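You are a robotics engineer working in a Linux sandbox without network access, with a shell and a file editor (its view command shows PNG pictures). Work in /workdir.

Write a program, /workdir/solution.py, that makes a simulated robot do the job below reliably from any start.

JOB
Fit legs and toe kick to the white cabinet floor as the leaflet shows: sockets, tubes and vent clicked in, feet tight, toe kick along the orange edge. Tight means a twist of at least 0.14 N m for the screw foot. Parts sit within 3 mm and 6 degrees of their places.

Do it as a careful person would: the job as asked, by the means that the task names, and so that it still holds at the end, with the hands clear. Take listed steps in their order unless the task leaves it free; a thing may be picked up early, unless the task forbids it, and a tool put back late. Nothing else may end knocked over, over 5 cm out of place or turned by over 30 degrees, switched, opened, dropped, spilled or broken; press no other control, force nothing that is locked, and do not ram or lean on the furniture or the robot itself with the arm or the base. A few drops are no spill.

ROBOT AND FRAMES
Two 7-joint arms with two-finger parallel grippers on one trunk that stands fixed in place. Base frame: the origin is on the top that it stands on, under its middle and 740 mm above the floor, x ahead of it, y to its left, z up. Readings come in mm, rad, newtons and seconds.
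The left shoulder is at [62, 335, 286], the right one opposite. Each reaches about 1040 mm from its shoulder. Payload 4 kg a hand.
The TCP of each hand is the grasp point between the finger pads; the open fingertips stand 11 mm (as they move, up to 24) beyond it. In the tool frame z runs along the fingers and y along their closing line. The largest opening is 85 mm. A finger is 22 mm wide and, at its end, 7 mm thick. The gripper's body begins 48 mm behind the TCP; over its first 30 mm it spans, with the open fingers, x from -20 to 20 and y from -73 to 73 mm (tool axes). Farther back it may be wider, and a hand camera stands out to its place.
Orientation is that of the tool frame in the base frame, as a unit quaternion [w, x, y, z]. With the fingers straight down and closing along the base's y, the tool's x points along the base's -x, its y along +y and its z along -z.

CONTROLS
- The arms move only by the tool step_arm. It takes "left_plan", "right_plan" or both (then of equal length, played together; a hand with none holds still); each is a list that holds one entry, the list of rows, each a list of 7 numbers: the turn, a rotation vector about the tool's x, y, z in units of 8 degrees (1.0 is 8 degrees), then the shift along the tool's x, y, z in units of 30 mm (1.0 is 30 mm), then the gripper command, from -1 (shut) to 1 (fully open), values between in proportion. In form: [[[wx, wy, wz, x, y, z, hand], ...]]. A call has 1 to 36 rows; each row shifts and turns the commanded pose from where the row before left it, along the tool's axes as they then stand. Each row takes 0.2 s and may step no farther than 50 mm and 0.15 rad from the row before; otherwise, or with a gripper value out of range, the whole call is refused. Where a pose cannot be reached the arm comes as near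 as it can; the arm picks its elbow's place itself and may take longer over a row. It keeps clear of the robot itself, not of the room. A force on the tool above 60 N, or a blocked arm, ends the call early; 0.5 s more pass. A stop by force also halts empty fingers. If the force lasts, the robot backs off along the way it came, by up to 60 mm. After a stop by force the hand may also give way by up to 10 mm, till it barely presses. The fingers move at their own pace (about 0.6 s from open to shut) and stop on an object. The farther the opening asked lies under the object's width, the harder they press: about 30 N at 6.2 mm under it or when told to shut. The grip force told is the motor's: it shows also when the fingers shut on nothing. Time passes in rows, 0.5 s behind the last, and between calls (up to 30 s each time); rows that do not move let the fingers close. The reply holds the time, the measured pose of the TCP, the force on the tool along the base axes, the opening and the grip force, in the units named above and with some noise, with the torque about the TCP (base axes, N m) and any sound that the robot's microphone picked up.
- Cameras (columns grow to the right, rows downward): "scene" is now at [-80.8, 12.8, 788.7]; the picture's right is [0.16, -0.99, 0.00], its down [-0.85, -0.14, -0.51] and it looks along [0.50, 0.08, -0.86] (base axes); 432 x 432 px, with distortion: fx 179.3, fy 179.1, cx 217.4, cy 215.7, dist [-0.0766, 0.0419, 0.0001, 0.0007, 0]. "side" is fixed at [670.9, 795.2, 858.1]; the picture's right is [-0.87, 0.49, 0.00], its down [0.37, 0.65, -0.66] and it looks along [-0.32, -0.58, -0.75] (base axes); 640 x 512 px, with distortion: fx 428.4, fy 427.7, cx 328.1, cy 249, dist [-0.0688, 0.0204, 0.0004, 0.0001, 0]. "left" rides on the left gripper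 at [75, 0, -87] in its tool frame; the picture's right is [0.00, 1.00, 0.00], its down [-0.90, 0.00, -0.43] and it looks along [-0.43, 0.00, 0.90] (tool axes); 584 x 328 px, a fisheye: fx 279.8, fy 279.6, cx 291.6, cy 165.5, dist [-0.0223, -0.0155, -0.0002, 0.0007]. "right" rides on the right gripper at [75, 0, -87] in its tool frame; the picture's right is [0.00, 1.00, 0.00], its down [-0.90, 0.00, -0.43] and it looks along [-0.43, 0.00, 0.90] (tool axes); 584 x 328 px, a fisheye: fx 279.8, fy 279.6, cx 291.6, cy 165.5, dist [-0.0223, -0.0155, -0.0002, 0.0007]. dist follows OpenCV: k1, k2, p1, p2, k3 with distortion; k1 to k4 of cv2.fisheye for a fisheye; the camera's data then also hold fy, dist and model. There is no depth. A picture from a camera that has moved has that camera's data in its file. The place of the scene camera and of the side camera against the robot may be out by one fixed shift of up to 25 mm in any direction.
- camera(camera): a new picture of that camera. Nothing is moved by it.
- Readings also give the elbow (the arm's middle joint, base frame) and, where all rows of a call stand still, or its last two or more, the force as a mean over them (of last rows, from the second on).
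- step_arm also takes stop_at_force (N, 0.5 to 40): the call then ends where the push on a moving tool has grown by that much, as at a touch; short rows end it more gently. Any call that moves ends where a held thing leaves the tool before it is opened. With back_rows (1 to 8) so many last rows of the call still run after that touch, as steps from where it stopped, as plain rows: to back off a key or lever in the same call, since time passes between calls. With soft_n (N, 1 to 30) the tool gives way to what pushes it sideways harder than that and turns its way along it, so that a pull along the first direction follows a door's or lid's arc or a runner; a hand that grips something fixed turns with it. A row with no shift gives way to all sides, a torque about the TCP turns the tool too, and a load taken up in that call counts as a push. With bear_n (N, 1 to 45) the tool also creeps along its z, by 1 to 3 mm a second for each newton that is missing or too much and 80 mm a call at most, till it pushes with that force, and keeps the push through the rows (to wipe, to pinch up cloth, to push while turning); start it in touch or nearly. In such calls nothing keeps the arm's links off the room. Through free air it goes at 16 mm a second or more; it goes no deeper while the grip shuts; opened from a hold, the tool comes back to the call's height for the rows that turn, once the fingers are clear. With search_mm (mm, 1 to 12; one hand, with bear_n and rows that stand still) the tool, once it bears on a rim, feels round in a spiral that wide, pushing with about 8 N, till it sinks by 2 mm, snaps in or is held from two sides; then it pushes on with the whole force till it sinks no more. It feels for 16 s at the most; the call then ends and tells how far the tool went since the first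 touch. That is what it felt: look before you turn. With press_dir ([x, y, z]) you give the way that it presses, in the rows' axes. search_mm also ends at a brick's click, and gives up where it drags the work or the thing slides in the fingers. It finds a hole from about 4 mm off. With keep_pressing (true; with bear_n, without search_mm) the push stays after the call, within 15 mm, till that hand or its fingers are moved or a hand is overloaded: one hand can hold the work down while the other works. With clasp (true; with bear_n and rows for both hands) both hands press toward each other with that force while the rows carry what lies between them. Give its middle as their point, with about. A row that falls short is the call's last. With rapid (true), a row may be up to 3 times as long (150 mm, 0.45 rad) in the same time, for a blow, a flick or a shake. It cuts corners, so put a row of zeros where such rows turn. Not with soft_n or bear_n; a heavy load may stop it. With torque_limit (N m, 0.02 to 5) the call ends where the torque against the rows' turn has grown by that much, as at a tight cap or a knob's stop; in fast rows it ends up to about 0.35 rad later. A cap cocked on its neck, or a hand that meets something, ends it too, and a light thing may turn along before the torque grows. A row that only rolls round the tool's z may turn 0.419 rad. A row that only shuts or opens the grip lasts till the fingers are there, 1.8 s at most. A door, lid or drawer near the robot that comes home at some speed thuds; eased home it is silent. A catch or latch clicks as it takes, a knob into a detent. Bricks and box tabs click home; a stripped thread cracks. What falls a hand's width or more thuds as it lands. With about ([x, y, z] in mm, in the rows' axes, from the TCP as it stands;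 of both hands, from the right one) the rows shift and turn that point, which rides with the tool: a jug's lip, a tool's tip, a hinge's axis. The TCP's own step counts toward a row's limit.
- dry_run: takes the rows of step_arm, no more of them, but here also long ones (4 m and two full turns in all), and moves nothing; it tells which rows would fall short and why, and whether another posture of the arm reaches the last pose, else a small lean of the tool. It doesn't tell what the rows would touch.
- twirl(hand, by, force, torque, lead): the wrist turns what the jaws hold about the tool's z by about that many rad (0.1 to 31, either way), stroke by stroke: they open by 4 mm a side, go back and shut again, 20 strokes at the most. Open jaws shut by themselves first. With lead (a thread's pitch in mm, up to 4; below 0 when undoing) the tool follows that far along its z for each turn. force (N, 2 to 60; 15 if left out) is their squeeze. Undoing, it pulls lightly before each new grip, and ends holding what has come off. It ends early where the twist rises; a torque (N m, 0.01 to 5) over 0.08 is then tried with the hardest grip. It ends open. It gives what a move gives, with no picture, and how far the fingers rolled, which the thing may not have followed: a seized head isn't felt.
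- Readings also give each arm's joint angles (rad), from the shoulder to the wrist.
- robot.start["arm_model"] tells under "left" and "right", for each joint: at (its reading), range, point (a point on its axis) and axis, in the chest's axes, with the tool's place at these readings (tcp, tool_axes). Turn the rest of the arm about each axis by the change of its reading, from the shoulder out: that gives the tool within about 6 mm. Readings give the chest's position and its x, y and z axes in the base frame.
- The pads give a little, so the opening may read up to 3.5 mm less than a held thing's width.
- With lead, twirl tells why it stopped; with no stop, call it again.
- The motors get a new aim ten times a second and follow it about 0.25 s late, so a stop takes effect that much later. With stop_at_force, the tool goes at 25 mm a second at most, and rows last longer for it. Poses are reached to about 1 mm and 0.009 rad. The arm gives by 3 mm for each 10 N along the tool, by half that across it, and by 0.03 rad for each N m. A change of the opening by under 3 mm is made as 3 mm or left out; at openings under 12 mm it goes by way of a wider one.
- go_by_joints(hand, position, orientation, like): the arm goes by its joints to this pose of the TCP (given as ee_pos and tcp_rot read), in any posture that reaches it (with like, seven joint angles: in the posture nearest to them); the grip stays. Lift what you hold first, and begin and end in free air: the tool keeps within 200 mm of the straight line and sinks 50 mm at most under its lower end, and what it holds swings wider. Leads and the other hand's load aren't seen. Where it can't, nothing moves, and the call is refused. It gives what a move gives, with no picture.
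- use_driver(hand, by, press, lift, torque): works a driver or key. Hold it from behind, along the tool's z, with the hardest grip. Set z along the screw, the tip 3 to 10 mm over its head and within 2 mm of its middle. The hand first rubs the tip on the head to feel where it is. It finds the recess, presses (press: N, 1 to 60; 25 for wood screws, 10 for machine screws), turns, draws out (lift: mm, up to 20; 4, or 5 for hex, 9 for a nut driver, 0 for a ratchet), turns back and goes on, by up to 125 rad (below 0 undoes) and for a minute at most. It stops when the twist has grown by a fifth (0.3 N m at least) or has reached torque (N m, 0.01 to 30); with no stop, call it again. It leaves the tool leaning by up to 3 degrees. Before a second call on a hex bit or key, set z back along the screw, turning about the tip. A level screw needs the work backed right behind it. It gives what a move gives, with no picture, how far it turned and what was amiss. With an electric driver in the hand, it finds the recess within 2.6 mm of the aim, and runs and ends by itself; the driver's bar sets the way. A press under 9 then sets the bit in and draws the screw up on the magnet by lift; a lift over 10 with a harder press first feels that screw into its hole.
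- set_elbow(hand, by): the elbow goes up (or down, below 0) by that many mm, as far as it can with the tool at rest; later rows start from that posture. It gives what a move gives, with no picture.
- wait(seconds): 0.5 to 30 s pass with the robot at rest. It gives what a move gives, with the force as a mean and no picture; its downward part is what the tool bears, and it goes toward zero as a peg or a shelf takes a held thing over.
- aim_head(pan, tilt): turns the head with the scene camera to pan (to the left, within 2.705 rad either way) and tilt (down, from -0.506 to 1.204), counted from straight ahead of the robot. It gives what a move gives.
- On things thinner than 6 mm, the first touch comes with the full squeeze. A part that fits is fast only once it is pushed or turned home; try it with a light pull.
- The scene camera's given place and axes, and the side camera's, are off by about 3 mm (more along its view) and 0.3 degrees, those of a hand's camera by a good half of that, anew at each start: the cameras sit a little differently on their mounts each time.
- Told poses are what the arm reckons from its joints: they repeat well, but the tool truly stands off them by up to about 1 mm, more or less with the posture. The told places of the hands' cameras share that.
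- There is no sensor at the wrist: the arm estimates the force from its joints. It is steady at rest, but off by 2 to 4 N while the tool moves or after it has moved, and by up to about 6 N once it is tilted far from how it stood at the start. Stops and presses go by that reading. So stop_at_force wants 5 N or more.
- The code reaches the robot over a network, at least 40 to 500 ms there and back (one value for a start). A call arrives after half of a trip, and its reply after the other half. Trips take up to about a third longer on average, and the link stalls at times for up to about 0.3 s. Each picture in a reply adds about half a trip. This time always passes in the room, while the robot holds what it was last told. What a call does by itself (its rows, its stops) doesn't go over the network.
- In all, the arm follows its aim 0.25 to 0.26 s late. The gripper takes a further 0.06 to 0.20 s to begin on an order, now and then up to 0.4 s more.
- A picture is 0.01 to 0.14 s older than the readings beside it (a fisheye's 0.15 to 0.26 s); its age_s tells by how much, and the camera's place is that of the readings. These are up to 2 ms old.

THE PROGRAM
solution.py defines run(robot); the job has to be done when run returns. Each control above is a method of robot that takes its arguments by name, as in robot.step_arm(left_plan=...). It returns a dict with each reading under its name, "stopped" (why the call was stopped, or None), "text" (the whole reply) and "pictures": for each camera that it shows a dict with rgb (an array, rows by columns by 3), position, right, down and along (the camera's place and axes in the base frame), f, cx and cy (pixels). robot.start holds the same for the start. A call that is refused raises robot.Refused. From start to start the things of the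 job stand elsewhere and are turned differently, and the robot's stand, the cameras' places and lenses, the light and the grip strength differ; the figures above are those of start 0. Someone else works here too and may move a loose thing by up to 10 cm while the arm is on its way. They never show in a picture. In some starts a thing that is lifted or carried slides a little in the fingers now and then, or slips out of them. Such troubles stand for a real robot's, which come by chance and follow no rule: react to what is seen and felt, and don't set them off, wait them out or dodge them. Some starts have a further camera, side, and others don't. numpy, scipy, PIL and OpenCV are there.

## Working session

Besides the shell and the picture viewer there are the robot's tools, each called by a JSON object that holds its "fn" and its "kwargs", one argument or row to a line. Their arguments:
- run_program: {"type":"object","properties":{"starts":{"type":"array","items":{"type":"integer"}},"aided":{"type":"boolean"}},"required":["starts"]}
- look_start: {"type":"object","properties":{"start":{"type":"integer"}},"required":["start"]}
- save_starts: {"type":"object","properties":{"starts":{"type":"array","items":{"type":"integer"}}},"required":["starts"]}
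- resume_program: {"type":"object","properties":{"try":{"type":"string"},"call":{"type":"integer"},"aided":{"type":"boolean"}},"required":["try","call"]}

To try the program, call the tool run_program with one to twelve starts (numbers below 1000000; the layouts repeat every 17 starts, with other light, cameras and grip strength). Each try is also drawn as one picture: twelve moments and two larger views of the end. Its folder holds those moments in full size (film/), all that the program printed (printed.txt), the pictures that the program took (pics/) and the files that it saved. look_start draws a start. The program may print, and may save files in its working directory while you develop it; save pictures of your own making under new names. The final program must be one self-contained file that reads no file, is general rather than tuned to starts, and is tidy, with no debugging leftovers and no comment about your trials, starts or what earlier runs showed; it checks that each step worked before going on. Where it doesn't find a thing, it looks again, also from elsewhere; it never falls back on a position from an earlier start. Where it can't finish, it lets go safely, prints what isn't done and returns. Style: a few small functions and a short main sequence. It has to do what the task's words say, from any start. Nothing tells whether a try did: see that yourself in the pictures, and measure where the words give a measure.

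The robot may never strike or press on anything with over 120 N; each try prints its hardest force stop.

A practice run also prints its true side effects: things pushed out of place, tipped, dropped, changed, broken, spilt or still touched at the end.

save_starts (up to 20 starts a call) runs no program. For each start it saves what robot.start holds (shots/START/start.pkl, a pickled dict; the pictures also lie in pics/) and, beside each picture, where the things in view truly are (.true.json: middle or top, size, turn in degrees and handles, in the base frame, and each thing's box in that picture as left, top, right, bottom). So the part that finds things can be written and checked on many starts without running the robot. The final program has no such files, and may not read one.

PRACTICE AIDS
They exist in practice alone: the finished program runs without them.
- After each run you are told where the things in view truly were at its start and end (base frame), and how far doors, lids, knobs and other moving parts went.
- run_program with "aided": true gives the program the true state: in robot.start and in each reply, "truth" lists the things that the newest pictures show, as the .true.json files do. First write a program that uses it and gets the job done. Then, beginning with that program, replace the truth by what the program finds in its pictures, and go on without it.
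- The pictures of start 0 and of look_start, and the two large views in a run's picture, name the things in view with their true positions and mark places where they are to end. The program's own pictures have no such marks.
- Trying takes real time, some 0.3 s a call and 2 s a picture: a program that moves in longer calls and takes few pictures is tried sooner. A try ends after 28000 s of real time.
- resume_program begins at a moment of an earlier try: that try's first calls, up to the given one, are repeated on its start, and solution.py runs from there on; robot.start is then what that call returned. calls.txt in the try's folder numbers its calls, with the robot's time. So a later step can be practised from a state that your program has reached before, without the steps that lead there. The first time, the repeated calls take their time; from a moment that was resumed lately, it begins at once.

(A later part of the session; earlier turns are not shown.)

```bash
cd /workdir; cat src/f_plan.py src/g_place.py
```

```text
# ---------------------------------------------------------------- choosing grasps

HOVER = 70.0


def opening_for(width):
    return min(85.0, width + 10)


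def hover_over(tools, height=HOVER):
    """The poses from which the tool comes down, with the part staying between the pads."""
    across = tools[..., :3, 1]
    hovers = tools.copy()
    hovers[..., :3, 3] += height * unit(np.array([0, 0, 1]) - across * across[..., 2:])
    return hovers


def postures_for(arm, tools, relief, neighbour):
    """For each tool pose, a posture at the hover from which the arm can come down, and its cost (inf if none)."""
    postures, costs = np.zeros((len(tools), 7)), np.full(len(tools), np.inf)
    for swivel in (0.0, 0.7, -0.7, 1.3, -1.3):
        todo = np.flatnonzero(np.isinf(costs) & (norm(tools[:, :3, 3] - 310 * tools[:, :3, 2] - arm.shoulder, axis=1) < 735))
        if not len(todo):
            break
        low, good = arm.reach(tools[todo], swivel)
        if not good.any():
            continue
        todo, low = todo[good], low[good]
        high, good = arm.follow(hover_over(tools[todo]), low, 4)
        good &= abs(high - low).max(1) < 0.9
        good &= np.minimum(link_room(arm, low, relief, neighbour), link_room(arm, high, relief, neighbour)) > 0
        room = np.minimum(*(np.minimum(q - arm.limits[:, 0], arm.limits[:, 1] - q).min(1) for q in (low, high)))
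        strain = 0.3 * abs(swivel) + 3 * np.maximum(0.3 - room, 0) + 2 * np.maximum(0.6 - low[:, 3], 0)
        postures[todo[good]], costs[todo[good]] = high[good], strain[good]
    return postures, costs


def tool_costs(tools, widths, relief, least=0.8):
    """What speaks against these tool poses round a resting part: leaning and tight room; inf if they don't fit."""
    costs = np.full(len(tools), np.inf)
    lean, roll = np.arccos(np.clip(-tools[:, 2, 2], -1, 1)), abs(tools[:, 2, 1])
    for width in np.unique(widths):
        todo = np.flatnonzero((widths == width) & (lean < 1.35) & (roll < 0.52))
        cloud = np.vstack([gripper_points(opening_for(width))] + [tip.skin(8) for tip in finger_solids(width + 4)[::3]])
        for points in (cloud[::9], cloud):
            todo = todo[relief.clearance(tools[todo], points) > least]
        todo = todo[relief.clearance(hover_over(tools[todo]), cloud[::3]) > 10]
        roomy = gripper_points(opening_for(width), 6.0)
        roomy = roomy[roomy[:, 2] < tip_reach(width) - 12]
        tight = relief.clearance(tools[todo], roomy) < 0
        costs[todo] = 0.8 * lean[todo] ** 2 + 2 * roll[todo] + 0.6 * tight
    return costs


Options = namedtuple("Options", "costs tools postures")     # each by pose, grasp and spin


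def options(kind, poses, relief, arms, grasp=None):
    """For each hand: what it costs to hold the part at each pose by each grasp, at each spin about its axis.

    arms: for each hand, its arm and the skeleton of the other one. grasp: the only one to consider, with some leniency.
    """
    holds, widths = kind.grasps[:2] if grasp is None else (grasp.hold[None], np.array([grasp.width]))
    spins = np.array([frame(yaw=yaw) for yaw in np.arange(0, 360, 360 / (kind.symmetry or 24))])
    tools = np.array(poses)[:, None, None] @ spins @ holds[:, None]
    flat = tools.reshape(-1, 4, 4)
    common = tool_costs(flat, np.broadcast_to(widths[:, None], tools.shape[:3]).ravel(), relief, -2 if grasp else 0.8)
    fitting, found = np.isfinite(common), {}
    for hand, (arm, neighbour) in arms.items():
        costs, postures = common.copy(), np.zeros((len(flat), 7))
        postures[fitting], strain = postures_for(arm, flat[fitting], relief, neighbour)
        costs[fitting] += strain
        found[hand] = Options(costs.reshape(tools.shape[:3]), tools, postures.reshape(*tools.shape[:3], 7))
    return found


def may_fit_with(kind, holds, widths):
    """Which grasps will do for fitting the part, not just for moving it."""
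    upright = -holds[:, 2, 2]
    if kind is SOCKET:      # the camera has to see the pegs
        sight = unit(apply(holds, np.array([[75.0, 0, -87]]))[:, 0])
        return (widths < 45) & (upright > 0.6) & (sight[:, 2] < 0.8)
    if kind is FOOT:        # the wrist has to turn it
        return (widths > 45) & (upright > 0.995)
    if kind is VENT:
        return (widths < 20) & (abs(holds[:, 1, 3]) < 12) & (upright > 0.85)
    return upright > {TUBE: 0.45, CLIP: 0.8, BOARD: 0.9}[kind]


# ---------------------------------------------------------------- the workplace

CAMERA = frame(75, 0, -87, pitch=-25.4)     # about where a hand's camera sits in the tool frame; it looks along z
TABLE = (-100, -790), (760, 790)            # the corners of the stretch in which parts may lie
COUNTS = {BOARD: 1, SOCKET: 4, CLIP: 2, TUBE: 4, FOOT: 4, VENT: 1}
SURVEY = {"left": [(570, 170), (330, 170), (90, 170), (90, 510), (330, 510), (570, 510)],
          "right": [(90, -510), (330, -510), (570, -510), (570, -170), (330, -170), (90, -170)]}


class Workplace:
    """What is known of the table, and the moves that keep clear of all that is on it."""

    def __init__(self, controls):
        self.robot = Robot(controls)
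        self.mounts = {}        # for each hand, its camera's pose in the tool frame
        self.panel = None
        self.loose = []
        self.doubted = []       # parts that were not there at a closer look, or could not be grasped
        self.fitted = []        # (kind, pose in the cabinet floor's frame)
        self.surveys = 0
        cells = Relief.cells()
        self.fixed = np.where((abs(cells[..., 1]) < 30) & (cells[..., 0] < 22), 900, 0).astype(np.float32)
        for arm in self.robot.arms.values():
            self.fixed[norm(cells - arm.points[0, :2], axis=-1) < 49] = arm.shoulder[2] + 55
        self.fixed = Relief(self.fixed, [Thing(Kind("mast", MAST[:2], []), np.eye(4))]).heights
        self.clutter = np.full(Relief.SHAPE, 110, np.float32)      # heights to reckon with until the table is seen
        self.leaflet = np.where(cells[..., 0] > 470, 295, 0).astype(np.float32)
        self.barred = self.leaflet      # above zero where no part can lie
        self.parks = {hand: arm.reach(frame(*arm.shoulder[:2] * [3, 1.8], 340, pitch=180)[None])[0][0]
                      for hand, arm in self.robot.arms.items()}
        self.waypoints = {hand: self.robot.angles(hand) for hand in HANDS}      # the last that each arm has reached

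    def fitted_things(self):
        return [Thing(kind, self.panel @ pose) for kind, pose in self.fitted]

    def relief(self, without=None, floor=0):
        things = [] if self.panel is None else [Thing(PANEL, self.panel), *self.fitted_things(), *self.loose]
        heights = np.max([self.fixed, self.clutter, self.leaflet], axis=0).clip(floor)
        return Relief(heights, [thing for thing in things if thing is not without])

    def arms(self, hands=HANDS):
        """Each arm, with the skeleton of the other one when that is parked."""
        arms = self.robot.arms
        return {hand: (arms[hand], arms[other(hand)].skeleton(self.parks[other(hand)])) for hand in hands}

    def cloud(self, hand):
        """Points round the gripper, in the tool frame."""
        return gripper_points(round(self.robot.width(hand)), 6.0)

    def travel(self, hand, posture):
        """Take the hand to the posture along a free path; if it is hemmed in, by way of the last waypoint."""
        robot, last = self.robot, self.waypoints[hand]
        room = self.relief(floor=45), self.cloud(hand), robot.skeleton(other(hand))
        path = Paths(robot.arms[hand], robot.angles(hand), posture, *room).shortest()
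        if not path and norm(robot.arms[hand].forward(last)[0][:3, 3] - robot.pose(hand)[:3, 3]) < 100:
            onward = Paths(robot.arms[hand], last, posture, *room).shortest()
            path = onward and [last, *onward]
        if not path:
            raise Trouble("no free way for the arm")
        for waypoint in path:
            stopped = robot.swing(hand, waypoint)
            if stopped:
                raise Trouble(f"the arm stopped on its way: {stopped}")
            self.waypoints[hand] = waypoint

    def raise_hands(self):
        for hand in HANDS:
            self.robot.nudge(hand, z=max(0, 350 - self.robot.pose(hand)[2, 3]), stride=40)

    def park(self, hand):
        posture = np.r_[self.parks[hand][:6], np.clip(self.robot.angles(hand)[6], -2.8, 2.8)]
        arm = self.robot.arms[hand]
        if norm(arm.spine(posture) - arm.spine(self.robot.angles(hand)), axis=1).max() > 60:
            self.travel(hand, posture)

    def look(self, hand):
        robot = self.robot
        robot.call("wait", seconds=0.5)
        robot.call("camera", camera=hand)
        picture, tool = robot.reading["pictures"][hand], robot.pose(hand)
        mount = self.mounts.setdefault(hand, inv(tool) @ told_pose(picture))
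        return View(picture, hand, tool @ mount, robot_clouds(robot), self.panel)

    def look_from(self, hand, tools, penalties=0.0):
        """A view from the nearest of these tool poses that the hand can take, or None."""
        robot, relief = self.robot, self.relief()
        arm = robot.arms[hand]
        postures, good = arm.reach(tools)
        good &= link_room(arm, postures, relief, robot.skeleton(other(hand))) > 0
        good &= relief.clearance(tools, self.cloud(hand)) > 15
        if not good.any():
            return None
        self.travel(hand, postures[np.where(good, abs(postures - robot.angles(hand)).max(1) + penalties, np.inf).argmin()])
        return self.look(hand)

    def look_down(self, hand, spot, tilt=8):
        """A view down from the spot, with the picture's long side along its y if possible.

        tilt: by about how many degrees the camera looks aside, away from the fingers.
        """
        yaws, leans, rises = lattice(np.arange(0, 360, 20), (0, 16), (0, 35, 70)).reshape(-1, 3).T
        tools = np.array([spot @ frame(0, 0, rise, yaw, 180 + tilt - lean) @ inv(CAMERA)
                          for yaw, lean, rise in zip(yaws, leans, rises)])
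        return self.look_from(hand, tools, 2 * abs(np.sin(np.radians(yaws))) + leans / 16 + rises / 30)

    def look_over(self):
        """Views of the whole table, from other places than the last time."""
        views, (ahead, aside) = [], ((0, 0), (-40, 60), (30, -60))[self.surveys % 3]
        self.surveys += 1
        for hand in HANDS:
            self.park(other(hand))
            views += filter(None, [self.look_down(hand, frame(x + ahead, y + aside, 470)) for x, y in SURVEY[hand]])
        return views

    def get_bearings(self):
        """Find the cabinet floor and all else on the table; returns whether that has worked."""
        self.raise_hands()
        views = self.look_over()
        found = Search(views, None, *TABLE).find(PANEL, 3)
        if not found or found[0][0] < 0.9:
            return False
        self.panel = orange_side_first(views, found[0][1].pose)
        self.take_stock(views)
        self.calibrate_cameras(views)
        return True

    def take_stock(self, views):
        """Note the loose parts that the views show, the leaflet and whatever else stands on the table."""
        for view in views:
            view.lay_panel(self.panel)
        bare, cells = bare_cells(views, self.panel), Relief.cells()
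        table, leaflet = table_and_leaflet(bare | footprint(Thing(PANEL, self.panel), cells, 12))
        search = Search(views, self.panel, *TABLE)
        self.barred = (leaflet | ~table).astype(np.float32)
        barred = Relief(self.barred, []).height(search.cells) > 0
        wanted = {kind: count - [k for k, _ in self.fitted].count(kind) for kind, count in COUNTS.items()}
        found = [entry for kind, count in wanted.items() if count
                 for entry in search.find(kind, count + 3, barred, 0.25 if self.loose else None)]
        self.loose = []
        for merit, thing in self.ranked(found):
            if merit > 0.7 and wanted[thing.kind] and self.has_room(thing):
                wanted[thing.kind] -= 1
                self.loose.append(thing)
        for thing in [Thing(PANEL, self.panel), *self.loose]:
            bare |= footprint(thing, cells, 10) & (thing.kind is not BOARD)     # the toe kick's stand stays
        height = 95 if wanted[BOARD] else 29     # a toe kick that was not found may be among the rest
        self.clutter = height * cv2.morphologyEx((~bare).astype(np.float32), cv2.MORPH_OPEN, disc(3))
        slope = np.minimum(10 + 1.85 * Relief.CELL * np.cumsum(leaflet, axis=0), 300) * leaflet
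        self.leaflet = slope.astype(np.float32)

    def ranked(self, found, loss=0.15):
        """The finds as (merit, thing), best first, with a loss of merit for each time that the like was doubted."""
        found = [(merit - loss * sum(alike(thing, doubted) for doubted in self.doubted), thing) for merit, thing in found]
        return sorted(found, key=lambda entry: -entry[0])

    def has_room(self, thing):
        return not any(overlap(thing, known) for known in self.known())

    def calibrate_cameras(self, far_views):
        """Correct the mounts of both cameras by close views of the cabinet floor from opposite sides."""
        views = []
        for hand in reversed(HANDS):
            self.park(other(hand))
            for heading in (0, 180):
                turns, rises = lattice((0, -20, 20), (0, 40, 80)).reshape(-1, 2).T
                tools = np.array([self.panel @ frame(0, 0, 130 + rise, heading + turn, 180)
                                  for turn, rise in zip(turns, rises)])
                views += filter(None, [self.look_from(hand, tools, abs(turns) / 20 + rises / 20)])
        views += best_views(far_views, Thing(PANEL, self.panel), 4)
        self.panel, corrections = calibrate(views, self.panel)
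        self.mounts = {hand: mount @ corrections[hand] for hand, mount in self.mounts.items()}

    def assembly(self):
        """The cabinet floor with what is fitted to it, as one thing."""
        solids = PANEL.solids + [solid.moved(pose) for kind, pose in self.fitted for solid in kind.solids]
        return Thing(Kind("cabinet floor", solids, []), self.panel)

    def follow_panel(self, view):
        """Correct the cabinet floor's pose by this view; returns how far it has moved."""
        before = self.panel
        fits = [fit_resting([view], self.assembly(), spread) for spread in ((1.5, 1.5, 0.5), (8, 8, 3))]
        pose, share = fits[fits[1][1] > fits[0][1] + 0.08]
        self.panel = pose if share > 0.28 else self.seek_panel(view.hand)
        return norm(apply(self.panel, PANEL_FACE) - apply(before, PANEL_FACE), axis=1).max()

    def seek_panel(self, hand):
        """Look for the cabinet floor from high above, after it has been moved."""
        view = self.look_down(hand, shifted(self.panel, z=470))
        if view is None:
            raise Trouble("the cabinet floor is not where it was")
        assembly, shifts = self.assembly().kind, lattice(*2 * [np.arange(-100, 101, 25)], [0]).reshape(-1, 3)
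        fits = [fit_resting([view], Thing(assembly, shifted(self.panel, *shift)), (10, 10, 6)) for shift in shifts]
        return max(fits, key=lambda entry: entry[1])[0]

    def known(self, without=None):
        return [thing for thing in self.loose + self.fitted_things() if thing is not without]

    def look_round(self, thing):
        """Close views of the thing from up to three sides, by the nearer hand."""
        hand = min(HANDS, key=lambda hand: norm(self.robot.arms[hand].shoulder - thing.middle))
        self.park(other(hand))
        self.robot.grip(hand, 85)
        turns, leans, rises = lattice((0, -25, 25, -50, 50), (-10, 10, -30), (0, 40, 80)).reshape(-1, 3).T
        top, views = frame(*thing.middle[:2], thing.points[:, 2].max()), []
        self.loose.append(thing)
        for side in (0, 120, 240):
            tools = np.array([top @ frame(yaw=side + turn, pitch=180 + lean) @ frame(z=-85 - rise)
                              for turn, lean, rise in zip(turns, leans, rises)])
            with suppress(Trouble):
                views += filter(None, [self.look_from(hand, tools, abs(turns) / 25 + abs(leans + 10) / 20 + rises / 20)])
        self.loose.remove(thing)
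        return views

    def find_near(self, views, kind, place, reach, count):
        """Likely places of a part that is not known yet within reach of the place, as (merit, thing), best first."""
        corners = place[:2] + (reach + kind.radius + 15) * np.array([[-1], [1]])
        search = Search(views, self.panel, *np.clip(corners, *TABLE))
        barred = (Relief(self.barred, []).height(search.cells) > 0) | (norm(search.cells - place[:2], axis=-1) > reach)
        for thing in self.known() if reach > 100 else ():
            barred |= footprint(thing, search.cells, 6)
        return self.ranked(search.find(kind, count, barred, 0.1))

    def inspect(self, guesses):
        """Look closely at the place of the first guess and note the part that lies there; returns whether one does."""
        views, first = self.look_round(guesses[0]), guesses[0]
        if views:
            for view in views:
                view.scene = self.known()
            guesses = guesses + [thing for _, thing in self.find_near(views, first.kind, first.middle, 35, 1)]
            for merit, thing in self.ranked(likely_poses(views, guesses), 0.04):
                if merit > 0.3 and not any(alike(thing, known) for known in self.known()):
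                    self.loose.append(thing)
                    return True
        self.doubted.append(first)
        return False

    def pick_out(self, views, kind, place, reach):
        """Inspect the likeliest places for a part that the views show; returns whether one is found."""
        guesses = [thing for merit, thing in self.find_near(views, kind, place, reach, 4) if merit > 0.3]
        for _ in range(3):
            near = [guess for guess in guesses if norm(guess.middle - guesses[0].middle) < 40]
            guesses = [guess for guess in guesses if guess not in near]
            if near and self.inspect(near[:2]):
                return True
        return False

    def seek(self, hand, kind, place):
        """Look for a part that has gone from the place: first round about it, then everywhere."""
        views = list(filter(None, [self.look_down(hand, frame(*place[:2] + (0, side), 340)) for side in (-60, 60)]))
        if not (views and self.pick_out(views, kind, place, 200)):
            self.seek_everywhere(kind)

    def seek_everywhere(self, kind):
        views = self.look_over()
        self.take_stock(views)
        if sum(thing.kind is kind for thing in self.known()) < COUNTS[kind]:
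            self.pick_out(views, kind, np.mean(TABLE, axis=0), 900)

    def missing(self, view):
        """The loose parts near the camera in whose place the view shows bare ground."""
        def gone(thing):
            classes = sample(view.classes, view.project(thing.points)[None])[0].mean(0)
            return norm(thing.middle - view.eye) < 330 and classes[3] > 0.6 and classes[0] > 0.7 * classes[3]
        return list(filter(gone, self.loose))
```

```bash
cd /workdir; cat src/h_job.py
```

```text
# ---------------------------------------------------------------- the job

Grasp = namedtuple("Grasp", "cost thing hand hold width posture may_fit turn_seen drag", defaults=[False, False, None])
SEATS = {SOCKET: 7.0, CLIP: 18.0, TUBE: 24.5, FOOT: 71.3, BOARD: 21.7, VENT: 71.7}     # the height of each when fitted
DEPTHS = {SOCKET: 11.0, CLIP: 8.5, TUBE: 19.5, FOOT: 28.2, BOARD: 24.3, VENT: 38.0}    # and that of its seat's rim above it
PLAY = {BOARD: (1, 1.5, 0.5), VENT: (2, 3, 0.7)}     # how far these may sit off their holds: along, deep and turned
PITCH, THREAD, TIGHT = 3.0, 18.5, 0.22      # a foot's lead in mm, its turn to the stop in rad, and the twist in N m


class Fitter(Workplace):
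    """Carries the parts to their places, setting them down in between where one grasp will not do."""

    def __init__(self, controls):
        super().__init__(controls)
        self.grasp = None       # by which a part is held
        self.hand = HANDS[0]    # the one at work
        self.aim = np.eye(4)    # the tool pose last gone for
        self.handle = None      # how the part fitted last was held, and the arm's posture over it
        self.shunned = []       # tool poses that have brought trouble
        self.slides = 0         # how often the toe kick has been slid toward the middle

    def cloud(self, hand):
        """Points round the gripper and on what it holds, in the tool frame."""
        if self.grasp is None or hand != self.hand:
            return super().cloud(hand)
        return np.vstack([super().cloud(hand), apply(inv(self.grasp.hold), self.grasp.thing.kind.points[::3])])

    def look(self, hand):
        view = super().look(hand)
        if self.grasp and hand == self.hand:
            view.hide(apply(self.held_pose(), self.grasp.thing.kind.points))
        return view

    def free_places(self, kind):
        if kind is CLIP:
            places = [frame(x, y, SEATS[kind], 180) for x, y in LEGS if x < 0]
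        elif kind is BOARD:
            places = [frame(-98, 0, SEATS[kind])]
        elif kind is VENT:
            places = [frame(*dict(self.fitted).get(BOARD, np.eye(4))[:2, 3], SEATS[kind])]
        else:
            places = [frame(x, y, SEATS[kind]) for x, y in LEGS]
        return [place for place in places
                if not any(k is kind and norm((pose - place)[:2, 3]) < 100 for k, pose in self.fitted)]

    def stopovers(self, kind, relief):
        """Resting poses on free ground, if possible within reach of both arms, and what speaks against each."""
        cells, spots = Relief.cells(), []
        near, far = np.sort([norm(cells - arm.shoulder[:2], axis=-1) for arm in self.robot.arms.values()], axis=0)
        room = Relief.CELL * cv2.distanceTransform((relief.heights == 0).astype(np.uint8), cv2.DIST_L2, 5) - kind.radius
        merits = np.where((room > 20) & (near > 260), room - 2 * (far - 680).clip(0), -np.inf)
        if relief.height(self.panel[:2, 3] + (kind.radius + 10) * np.array(SIGNS + [(0, 0)])).max() < PANEL_TOP + 1:
            spots.append((*self.panel[:2, 3], PANEL_TOP))
        while len(spots) < 3 and np.isfinite(merits.max()):
            spot = cells[np.unravel_index(merits.argmax(), merits.shape)]
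            spots.append((*spot, 0))
            merits[norm(cells - spot, axis=-1) < 150] = -np.inf
        ways = [(frame(*spot, yaw) @ rest, 0.8 * rarity) for spot in spots
                for rest, (_, _, rarity) in zip(kind.rests, kind.leans) if rarity != SHAKY for yaw in kind.yaws(rest, 45)]
        return [pose for pose, _ in ways], np.array([cost for _, cost in ways])

    def outlook(self, kind, relief, with_stopovers):
        """Poses to take the part to, the cost that is left from each, and that left from each grasp of each hand."""
        places = [self.panel @ place for place in self.free_places(kind)]
        stops, drawbacks = self.stopovers(kind, relief) if with_stopovers else ([], np.zeros(0))
        holds, widths, grasp_costs = kind.grasps
        costs = {hand: found.costs.min(2) for hand, found in options(kind, places + stops, relief, self.arms()).items()}
        for table in costs.values():
            table[:len(places), ~may_fit_with(kind, holds, widths)] = np.inf
        left = np.r_[np.zeros(len(places)), np.full(len(stops), np.inf)]
        for _ in range(4):
            onward = {hand: grasp_costs + (table + left[:, None]).min(0) for hand, table in costs.items()}
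            again = np.min([(costs[hand] + onward[hand]).min(1) for hand in HANDS], axis=0)
            left[len(places):] = 1.8 + drawbacks + again[len(places):]
        return places + stops, left, onward

    def efforts(self, found, hand):
        """The costs of these options, with the way to them and the trouble that they have brought."""
        costs = found.costs + 0.08 * abs(found.postures - self.robot.angles(hand)).max(-1) + 0.4 * (hand != self.hand)
        for tool in self.shunned:
            costs += 1.5 * (abs((found.tools - tool)[..., :3, :] / [0.3, 0.3, 0.3, 10]).max((-1, -2)) < 1)
        return costs

    def go_over(self, tool, posture):
        self.aim = tool
        self.travel(self.hand, posture)
        return self.look(self.hand)

    def best_grasp(self, thing, with_stopovers):
        relief, kind = self.relief(thing), thing.kind
        onward, grasps = self.outlook(kind, relief, with_stopovers)[2], []
        holds, widths, _ = kind.grasps
        for hand, found in options(kind, [thing.pose], relief, self.arms()).items():
            costs = self.efforts(found, hand)[0] + onward[hand][:, None]
            i, spin = np.unravel_index(costs.argmin(), costs.shape)
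            grasps.append(Grasp(costs[i, spin], thing, hand, inv(thing.pose) @ found.tools[0, i, spin], widths[i],
                                found.postures[0, i, spin], may_fit_with(kind, holds, widths)[i]))
        return min(grasps, key=lambda grasp: grasp.cost)

    def shifts_to_grasp(self, thing, relief):
        """Free ways along the ground to where the part can be grasped, best first, each with the cost that is left."""
        kind, shifts = thing.kind, lattice(*2 * [np.arange(-150.0, 151, 10)]).reshape(-1, 2)
        core = kind.middle + (kind.points[::5] - kind.middle) * (1 - 6 / np.ptp(kind.points, axis=0))
        for share in np.linspace(0.1, 1, 10):
            shifts = shifts[relief.clearance(np.array([shifted(thing.pose, *share * way) for way in shifts]), core) > 0]
        shifts = np.vstack([(0, 0), shifts[::len(shifts) // 80 + 1]])
        onward, poses = self.outlook(kind, relief, True)[2], [shifted(thing.pose, *way) for way in shifts]
        costs = norm(shifts, axis=1) / 100 + np.min([(found.costs.min(2) + onward[hand]).min(1) for hand, found
                                                     in options(kind, poses, relief, self.arms()).items()], axis=0)
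        return [(shifts[i], costs[i]) for i in np.argsort(costs) if costs[i] < np.inf]

    def drags(self, thing):
        """Ways to slide a part that cannot be grasped where it lies, with the fingertips on its top."""
        relief, top = self.relief(thing), thing.points[:, 2].max()
        tools = np.array([frame(*thing.middle[:2], top, yaw, 180 + lean) @ frame(z=-tip_reach(0))
                          for yaw, lean in product(range(0, 360, 15), (0, -20, 20))])
        for (shift, left), (hand, (arm, neighbour)) in product(self.shifts_to_grasp(thing, relief)[:6], self.arms().items()):
            costs = left
            for share in np.linspace(1, 0, 6):
                postures, strain = postures_for(arm, shifted(tools, *share * shift), relief, neighbour)
                costs = costs + (strain + tool_costs(shifted(tools, *share * shift), np.zeros(len(tools)), relief)) / 6
            i = costs.argmin()
            if costs[i] < np.inf:
                yield Grasp(costs[i], thing, hand, inv(thing.pose) @ tools[i], 0, postures[i], drag=shift)

    def choose(self, kind):
        """The best grasp on any loose part of this kind."""
        things = [thing for thing in self.loose if thing.kind is kind]
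        if not things:
            raise Defeat(f"no {kind.name} is to be found")
        for with_stopovers in (False, True):
            best = min((self.best_grasp(thing, with_stopovers) for thing in things), key=lambda grasp: grasp.cost)
            if best.cost < (np.inf if with_stopovers else 3.0):
                return best
        drags = [drag for thing in things if kind is not BOARD and thing.drags < 3 for drag in self.drags(thing)]
        if drags:
            return min(drags, key=lambda drag: drag.cost)
        self.doubted += things
        self.loose = [thing for thing in self.loose if thing not in things]
        raise Trouble(f"no way to grasp a {kind.name}")

    def approach(self, kind):
        """Go over a loose part and look again. Returns the grasp, or None if the look calls for another plan."""
        for _ in range(3):
            if not any(thing.kind is kind for thing in self.loose):
                self.seek_everywhere(kind)
        grasp = self.choose(kind)
        thing, self.hand = grasp.thing, grasp.hand
        self.park(other(self.hand))
        self.robot.grip(self.hand, opening_for(grasp.width))
        planned = thing.pose
        if not self.confirm(self.go_over(planned @ grasp.hold, grasp.posture), thing):
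            return None
        change = inv(planned) @ thing.pose
        cost = tool_costs((thing.pose @ grasp.hold)[None], np.array([grasp.width]), self.relief(thing), -1)[0]
        return grasp if norm(change[:3, 3]) < 10 and norm(turn_of(change)) < 0.2 and cost < np.inf else None

    def confirm(self, view, thing):
        """Correct the thing's pose by this close view. If it or a part near it has gone, seek that and return False."""
        self.clutter[bare_cells([view], self.panel)] = 0
        view.scene = self.known(thing)
        pose, share = fit_resting([view], thing, (1.5, 1.5, 3) if thing.sure else (3, 3, 5))
        lost = self.missing(view)
        if share > (0.25 if thing.sure or thing.kind is BOARD else 0.5):
            thing.pose, lost = pose, [part for part in lost if part is not thing or share < 0.5]
        elif thing.sure < 2:
            lost.insert(0, thing)
        for part in lost[:1]:
            self.loose.remove(part)
            self.doubted.append(part)
            self.seek(view.hand, part.kind, part.middle)
        return not lost

    def drag(self, grasp):
        thing = grasp.thing
        thing.sure, thing.drags = 0, thing.drags + 1
        if self.robot.reach(self.hand, shifted(thing.pose @ grasp.hold, z=-8), 3, 6):
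            self.robot.press(self.hand, 7, grasp.drag)
            thing.pose = shifted(thing.pose, *grasp.drag)
        self.let_go(grasp.width)

    def pick(self, kind):
        """Take a loose part and lift it."""
        grasp = self.approach(kind)
        if grasp is None or grasp.drag is not None:
            return grasp and self.drag(grasp)
        robot, hand, tool = self.robot, self.hand, grasp.thing.pose @ grasp.hold
        robot.reach(hand, tool, 5, 12)
        miss = inv(tool) @ robot.pose(hand)
        if norm(miss[:3, 3]) < 3:
            robot.grip(hand, 0)
        if abs(robot.width(hand) - grasp.width) > 4:
            grasp.thing.sure = 0
            self.let_go(grasp.width)
            raise Trouble(f"the fingers did not get hold of the {kind.name}")
        self.loose.remove(grasp.thing)
        miss = inv(tool) @ robot.pose(hand)     # the pads centre and square the part along their closing line
        self.grasp = grasp._replace(hold=grasp.hold @ frame(miss[0, 3], 0, miss[2, 3], pitch=np.degrees(turn_of(miss)[1])))
        robot.move(hand, hover_over(robot.pose(hand)), 6)
        self.check_held()
        self.check_hold(self.look(hand), lifted=True)

    def check_held(self):
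        if self.robot.width(self.hand) < self.grasp.width - 6:
            raise Trouble(f"the {self.grasp.thing.kind.name} has slipped out")

    def check_hold(self, view, lifted=False):
        """Correct the hold by this view of the part. Returns False if it is not the hold that was reckoned with."""
        grasp, kind, view = self.grasp, self.grasp.thing.kind, view.close_up()
        if lifted or kind in (FOOT, BOARD, VENT):     # of the others, the parts behind them blur the outline
            (snug, share), (slid, slid_share) = (
                fit_held(view, kind, self.robot.pose(self.hand), grasp.hold, (0.5, *play, 2 if kind is CLIP else 0.01))
                for play in (PLAY.get(kind, (0.2, 0.2, 0.2)), (3, 5, 6)))
            if slid_share > share + 0.32 or kind is VENT and grasp.may_fit and share < 0.35:
                self.grasp = grasp._replace(hold=slid, may_fit=kind is BOARD)
                return False
            if lifted or kind is VENT:
                self.grasp = grasp._replace(hold=snug)
        if kind in (SOCKET, TUBE) and grasp.may_fit and unseen(view, Thing(kind, self.held_pose()))[0] > 0.13:
            self.grasp = self.grasp._replace(may_fit=False)
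            return False
        if kind is VENT:
            return self.weigh_vent(chamfer_evidence(view, self.held_pose()))
        return kind is not SOCKET or not grasp.may_fit or self.follow_pegs(view)

    def weigh_vent(self, evidence):
        """Add to what speaks for the held vent being the way up that its hold has it; returns whether it still is."""
        grasp, belief = self.grasp, min(self.grasp.thing.belief + evidence, 3)
        grasp.thing.belief = abs(belief)
        if belief < 0:
            hold = frame(z=38, roll=180) @ grasp.hold
            self.grasp = grasp._replace(hold=hold, may_fit=may_fit_with(VENT, hold[None], np.array([grasp.width]))[0])
        return belief >= 0

    def follow_pegs(self, view):
        """Correct the held socket's turn by the view, going halfway if it is near to the known one; returns that."""
        turn = peg_turn(view, self.robot.pose(self.hand), self.grasp.hold)
        near = abs(turn) < 6 and self.grasp.turn_seen
        self.grasp = self.grasp._replace(hold=frame(yaw=-turn / (1 + near)) @ self.grasp.hold, turn_seen=True)
        return near

    def destination(self):
        """Where to take the held part: its pose there, the arm's posture over it, and whether that is its place."""
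        grasp, relief = self.grasp, self.relief()
        kind, count = grasp.thing.kind, len(self.free_places(grasp.thing.kind))
        for with_stopovers in (False, True)[not grasp.may_fit:]:
            poses, left, _ = self.outlook(kind, relief, with_stopovers)
            found = options(kind, poses, relief, self.arms([self.hand]), grasp)[self.hand]
            costs = self.efforts(found, self.hand)[:, 0] + left[:, None]
            costs[:count] += 0 if grasp.may_fit else np.inf
            if kind is SOCKET:
                costs[:count, np.arange(24) % 6 > 0] = np.inf
            i, spin = np.unravel_index(costs.argmin(), costs.shape)
            if np.isfinite(costs[i, spin]):
                return found.tools[i, 0, spin] @ inv(grasp.hold), found.postures[i, 0, spin], i < count
        raise Trouble(f"no place to take the {kind.name} to")

    def put(self):
        """Take the held part to its place and fit it, or set it down for a better grasp."""
        robot, hand, kind = self.robot, self.hand, self.grasp.thing.kind
        pose, posture, final = self.destination()
        view = self.go_over(pose @ self.grasp.hold, posture)
        self.check_held()
        if not self.check_hold(view):
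            return
        if not final:
            if not robot.reach(hand, shifted(pose @ self.grasp.hold, z=15), 5, 8):
                robot.reach(hand, shifted(pose @ self.grasp.hold, z=-1), 2, 6)
            self.check_held()
            self.grasp.thing.pose, self.grasp.thing.sure = pose, 1
            self.loose.append(self.grasp.thing)
            return self.let_go(self.grasp.width)
        place = inv(self.panel) @ pose
        if self.follow_panel(view) > 10:
            return
        self.grasp = self.grasp._replace(may_fit=kind is BOARD)     # after a failure a small part is taken anew
        seat = {CLIP: self.slip_on, FOOT: self.screw_in, BOARD: self.slip_on, VENT: self.thread_in}.get(kind, self.snap_in)
        seat(self.panel @ place, DEPTHS[kind])
        self.fitted.append((kind, min(self.free_places(kind), key=lambda free: norm((free - place)[:2, 3]))))
        self.handle = inv(self.fitted[-1][1]) @ place @ self.grasp.hold, posture
        self.let_go(self.grasp.width)
        if kind is CLIP:
            self.check_clip()

    def check_clip(self):
        """Look at the clip fitted last; if it is askew, it counts as a loose part again."""
        view, place = self.look(self.hand), self.fitted_things()[-1].pose
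        fits = [fit_resting([view], Thing(CLIP, place @ frame(yaw=yaw)), (1.5, 1.5, 4)) for yaw in (0, -7, 7, -14, 14)]
        pose, share = max(fits, key=lambda entry: entry[1])
        if share > 0.33 and norm(turn_of(inv(place) @ pose)) > np.radians(3.5):
            self.fitted.pop()
            self.loose.append(Thing(CLIP, pose, sure=1))

    def held_pose(self):
        return self.robot.pose(self.hand) @ inv(self.grasp.hold)

    def gap(self, pose):
        """How far the held part is above this pose."""
        return self.held_pose()[2, 3] - pose[2, 3]

    def lower_into(self, pose, depth):
        """Lower the held part into its seat, feeling round about if it lands on the rim."""
        robot, hand = self.robot, self.hand
        goal = pose @ self.grasp.hold
        if self.gap(pose) < depth or not robot.reach(hand, shifted(goal, z=depth + 3), 5, 9):
            robot.reach(hand, shifted(goal, z=-2), 2, 9)
        for least, options in ((3, {}), (0.7 * depth, {"search_mm": 3})):
            self.check_held()
            if self.gap(pose) > least:
                robot.press(hand, 12, **options)

    def snap_in(self, pose, depth):
        """Push the held part home till it clicks; between two attempts it may settle in the opened fingers."""
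        robot, hand, clicks = self.robot, self.hand, self.robot.clicks
        self.lower_into(pose, depth)
        for force in (22, 32, 0, 22, 36):
            if robot.clicks > clicks:
                return
            if force:
                robot.press(hand, force)
            elif self.gap(pose) < 0.65 * depth:
                robot.grip(hand, self.grasp.width + 6)
                robot.grip(hand, 0)
                self.check_held()
            else:
                break
        if robot.clicks == clicks:
            if self.grasp.thing.kind is VENT and self.gap(pose) < 3:
                self.weigh_vent(-6)
            raise Trouble(f"the {self.grasp.thing.kind.name} did not click")

    def thread_in(self, pose, depth):
        """Dip one corner of the held vent into the notch and slide it to the notch's side, then level it and push it home."""
        robot, hand, from_corner = self.robot, self.hand, frame(y=54.5) @ self.grasp.hold

        def enter(corners, before, after):
            """The first of these places for the corner at which the vent goes from before to after without meeting the rim."""
            for corner in corners:
                robot.reach(hand, corner @ before @ from_corner, 4, 9)
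                goal = corner @ after @ from_corner
                if not robot.reach(hand, goal, 0.6, 6) and (robot.pose(hand) - goal)[2, 3] < 1.5:
                    return corner
            raise Trouble("the vent does not find its notch")

        dip = enter([pose @ frame(x, -51.5, depth - 6) for x in (0, 1.8, -1.8)], frame(z=9, roll=5), frame(roll=5))
        side = enter([dip @ frame(y=-5, yaw=yaw) for yaw in (0, 1, -1)], frame(roll=5), frame(y=-1))
        self.snap_in(side @ frame(0, 56.5, 6 - depth), depth)

    def slip_on(self, pose, depth):
        """Lower the held part to the bottom of a seat that it only rests in."""
        self.lower_into(pose, depth)
        if self.gap(pose) > min(0.6 * depth, 7):
            raise Trouble(f"the {self.grasp.thing.kind.name} does not go all the way down")

    def screw_in(self, pose, depth):
        """Put the held foot into its tube and turn it till it is tight."""
        self.lower_into(pose, depth)
        if self.gap(pose) > 0.7 * depth:
            raise Trouble("the foot does not go into its tube")
        rolled = 0
        for _ in range(4):
            stopped = self.robot.call("twirl", hand=self.hand, by=24, force=20, torque=TIGHT, lead=PITCH)
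            rolled += self.robot.reading["fingers rolled"]
            if stopped and "rose" in stopped and rolled > 0.75 * THREAD:
                return
        self.let_go(self.grasp.width)
        raise Defeat("a foot does not get tight")

    def measure_board(self):
        """Look at the fitted toe kick from above and note where it is; returns how far it is off the middle."""
        self.park(other(self.hand))
        view = self.look_down(self.hand, self.panel @ frame(-98, 0, 340), tilt=-8)
        if view is None:
            raise Trouble("the toe kick cannot be looked at")
        self.follow_panel(view)
        board = dict(self.fitted)[BOARD]
        (x, y), _, _ = fit([view], BOARD, lambda _, values: self.panel @ shifted(board, *values), (1, 10))
        self.shift_board(x, y)
        return board[1, 3] + y

    def shift_board(self, x, y):
        self.fitted = [(kind, shifted(pose, x, y) if kind in (BOARD, VENT) else pose) for kind, pose in self.fitted]

    def centre_board(self):
        """Return whether the toe kick is in the middle; if not, slide it there, holding it as it or the vent was last held."""
        robot, hand, (hold, posture) = self.robot, self.hand, self.handle
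        offset = self.measure_board()
        if abs(offset) < min(1.5 + 0.25 * self.slides, 2.5):
            return True
        self.slides += 1
        self.travel(hand, posture)
        if not robot.reach(hand, self.panel @ self.fitted[-1][1] @ hold, 5, 10):
            robot.grip(hand, 0)
            robot.nudge(hand, *-offset * self.panel[:2, 1], stride=1, stop_at_force=12)
            self.shift_board(0, -offset)
        self.let_go(12)
        return False

    def let_go(self, width):
        robot, hand = self.robot, self.hand
        robot.grip(hand, opening_for(width))
        self.grasp = None
        robot.move(hand, hover_over(robot.pose(hand)), 10)
        room = self.relief().clearance(robot.pose(hand)[None], gripper_points(0))[0]
        if room < 10:       # a tall part is still between the fingers
            robot.move(hand, hover_over(robot.pose(hand), min(20 - room, HOVER)), 10)

    def recover(self):
        """After a trouble: get the hand into free air, and look for the part if it has been dropped."""
        robot, hand = self.robot, self.hand
        room = self.relief().clearance(robot.pose(hand)[None], self.cloud(hand))[0]
        if room < 30:
            robot.nudge(hand, z=min(40 - room, 90), stride=5)
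        if self.grasp and robot.width(hand) < self.grasp.width - 6:
            thing, place, self.grasp = self.grasp.thing, self.held_pose()[:3, 3], None
            seats = [self.panel @ seat for seat in self.free_places(thing.kind)]
            seated = [Thing(thing.kind, shifted(seat, z=share * DEPTHS[thing.kind]), belief=thing.belief)
                      for seat in seats if norm(seat[:2, 3] - place[:2]) < 25 for share in (1, 0.6, 0.2)]
            if not (seated and self.inspect(seated)):
                self.seek(hand, thing.kind, place)
        if not self.free_places(BOARD):
            self.measure_board()

    def advance(self, kind):
        """Take the next step with a part of this kind; returns whether all of the kind are fitted."""
        if self.grasp:
            self.put()
        elif self.free_places(kind):
            self.pick(kind)
        return not self.free_places(kind)

    def persist(self, step, tries, failure):
        """Repeat the step till it tells that it is done, recovering from the troubles that it meets."""
        for _ in range(tries):
            try:
                if step():
                    return
            except MISHAPS as trouble:
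                print(f"Trying again: {trouble}.")
                self.shunned.append(self.aim)
                with suppress(*MISHAPS):
                    self.recover()
        raise Defeat(failure)

    def withdraw(self):
        """Set down what is still held, and take both hands away."""
        if self.grasp:
            self.grasp = self.grasp._replace(may_fit=False)
            with suppress(*MISHAPS):
                self.put()
        if self.grasp:
            with suppress(Trouble):
                self.robot.nudge(self.hand, z=-self.robot.pose(self.hand)[2, 3], stride=5, stop_at_force=6)
                self.let_go(self.grasp.width)
        for hand in HANDS:
            with suppress(Trouble):
                self.park(hand)


def run(robot):
    fitter = Fitter(robot)
    try:
        fitter.persist(fitter.get_bearings, 3, "the cabinet floor was not found")
        for kind in (SOCKET, CLIP, TUBE, FOOT, BOARD, VENT):
            fitter.persist(partial(fitter.advance, kind), 24 + 6 * COUNTS[kind], f"a {kind.name} could not be fitted")
            if kind in (BOARD, VENT):
                fitter.persist(fitter.centre_board, 8, "the toe kick does not stay in the middle")
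        print("All parts are fitted.")
    except Defeat as defeat:
        left = [f"{kind.name} x{len(fitter.free_places(kind))}" for kind in COUNTS if fitter.free_places(kind)]
        print(f"Not finished: {defeat}. Not fitted: {', '.join(left) or 'nothing'}.")
    finally:
        fitter.withdraw()
```

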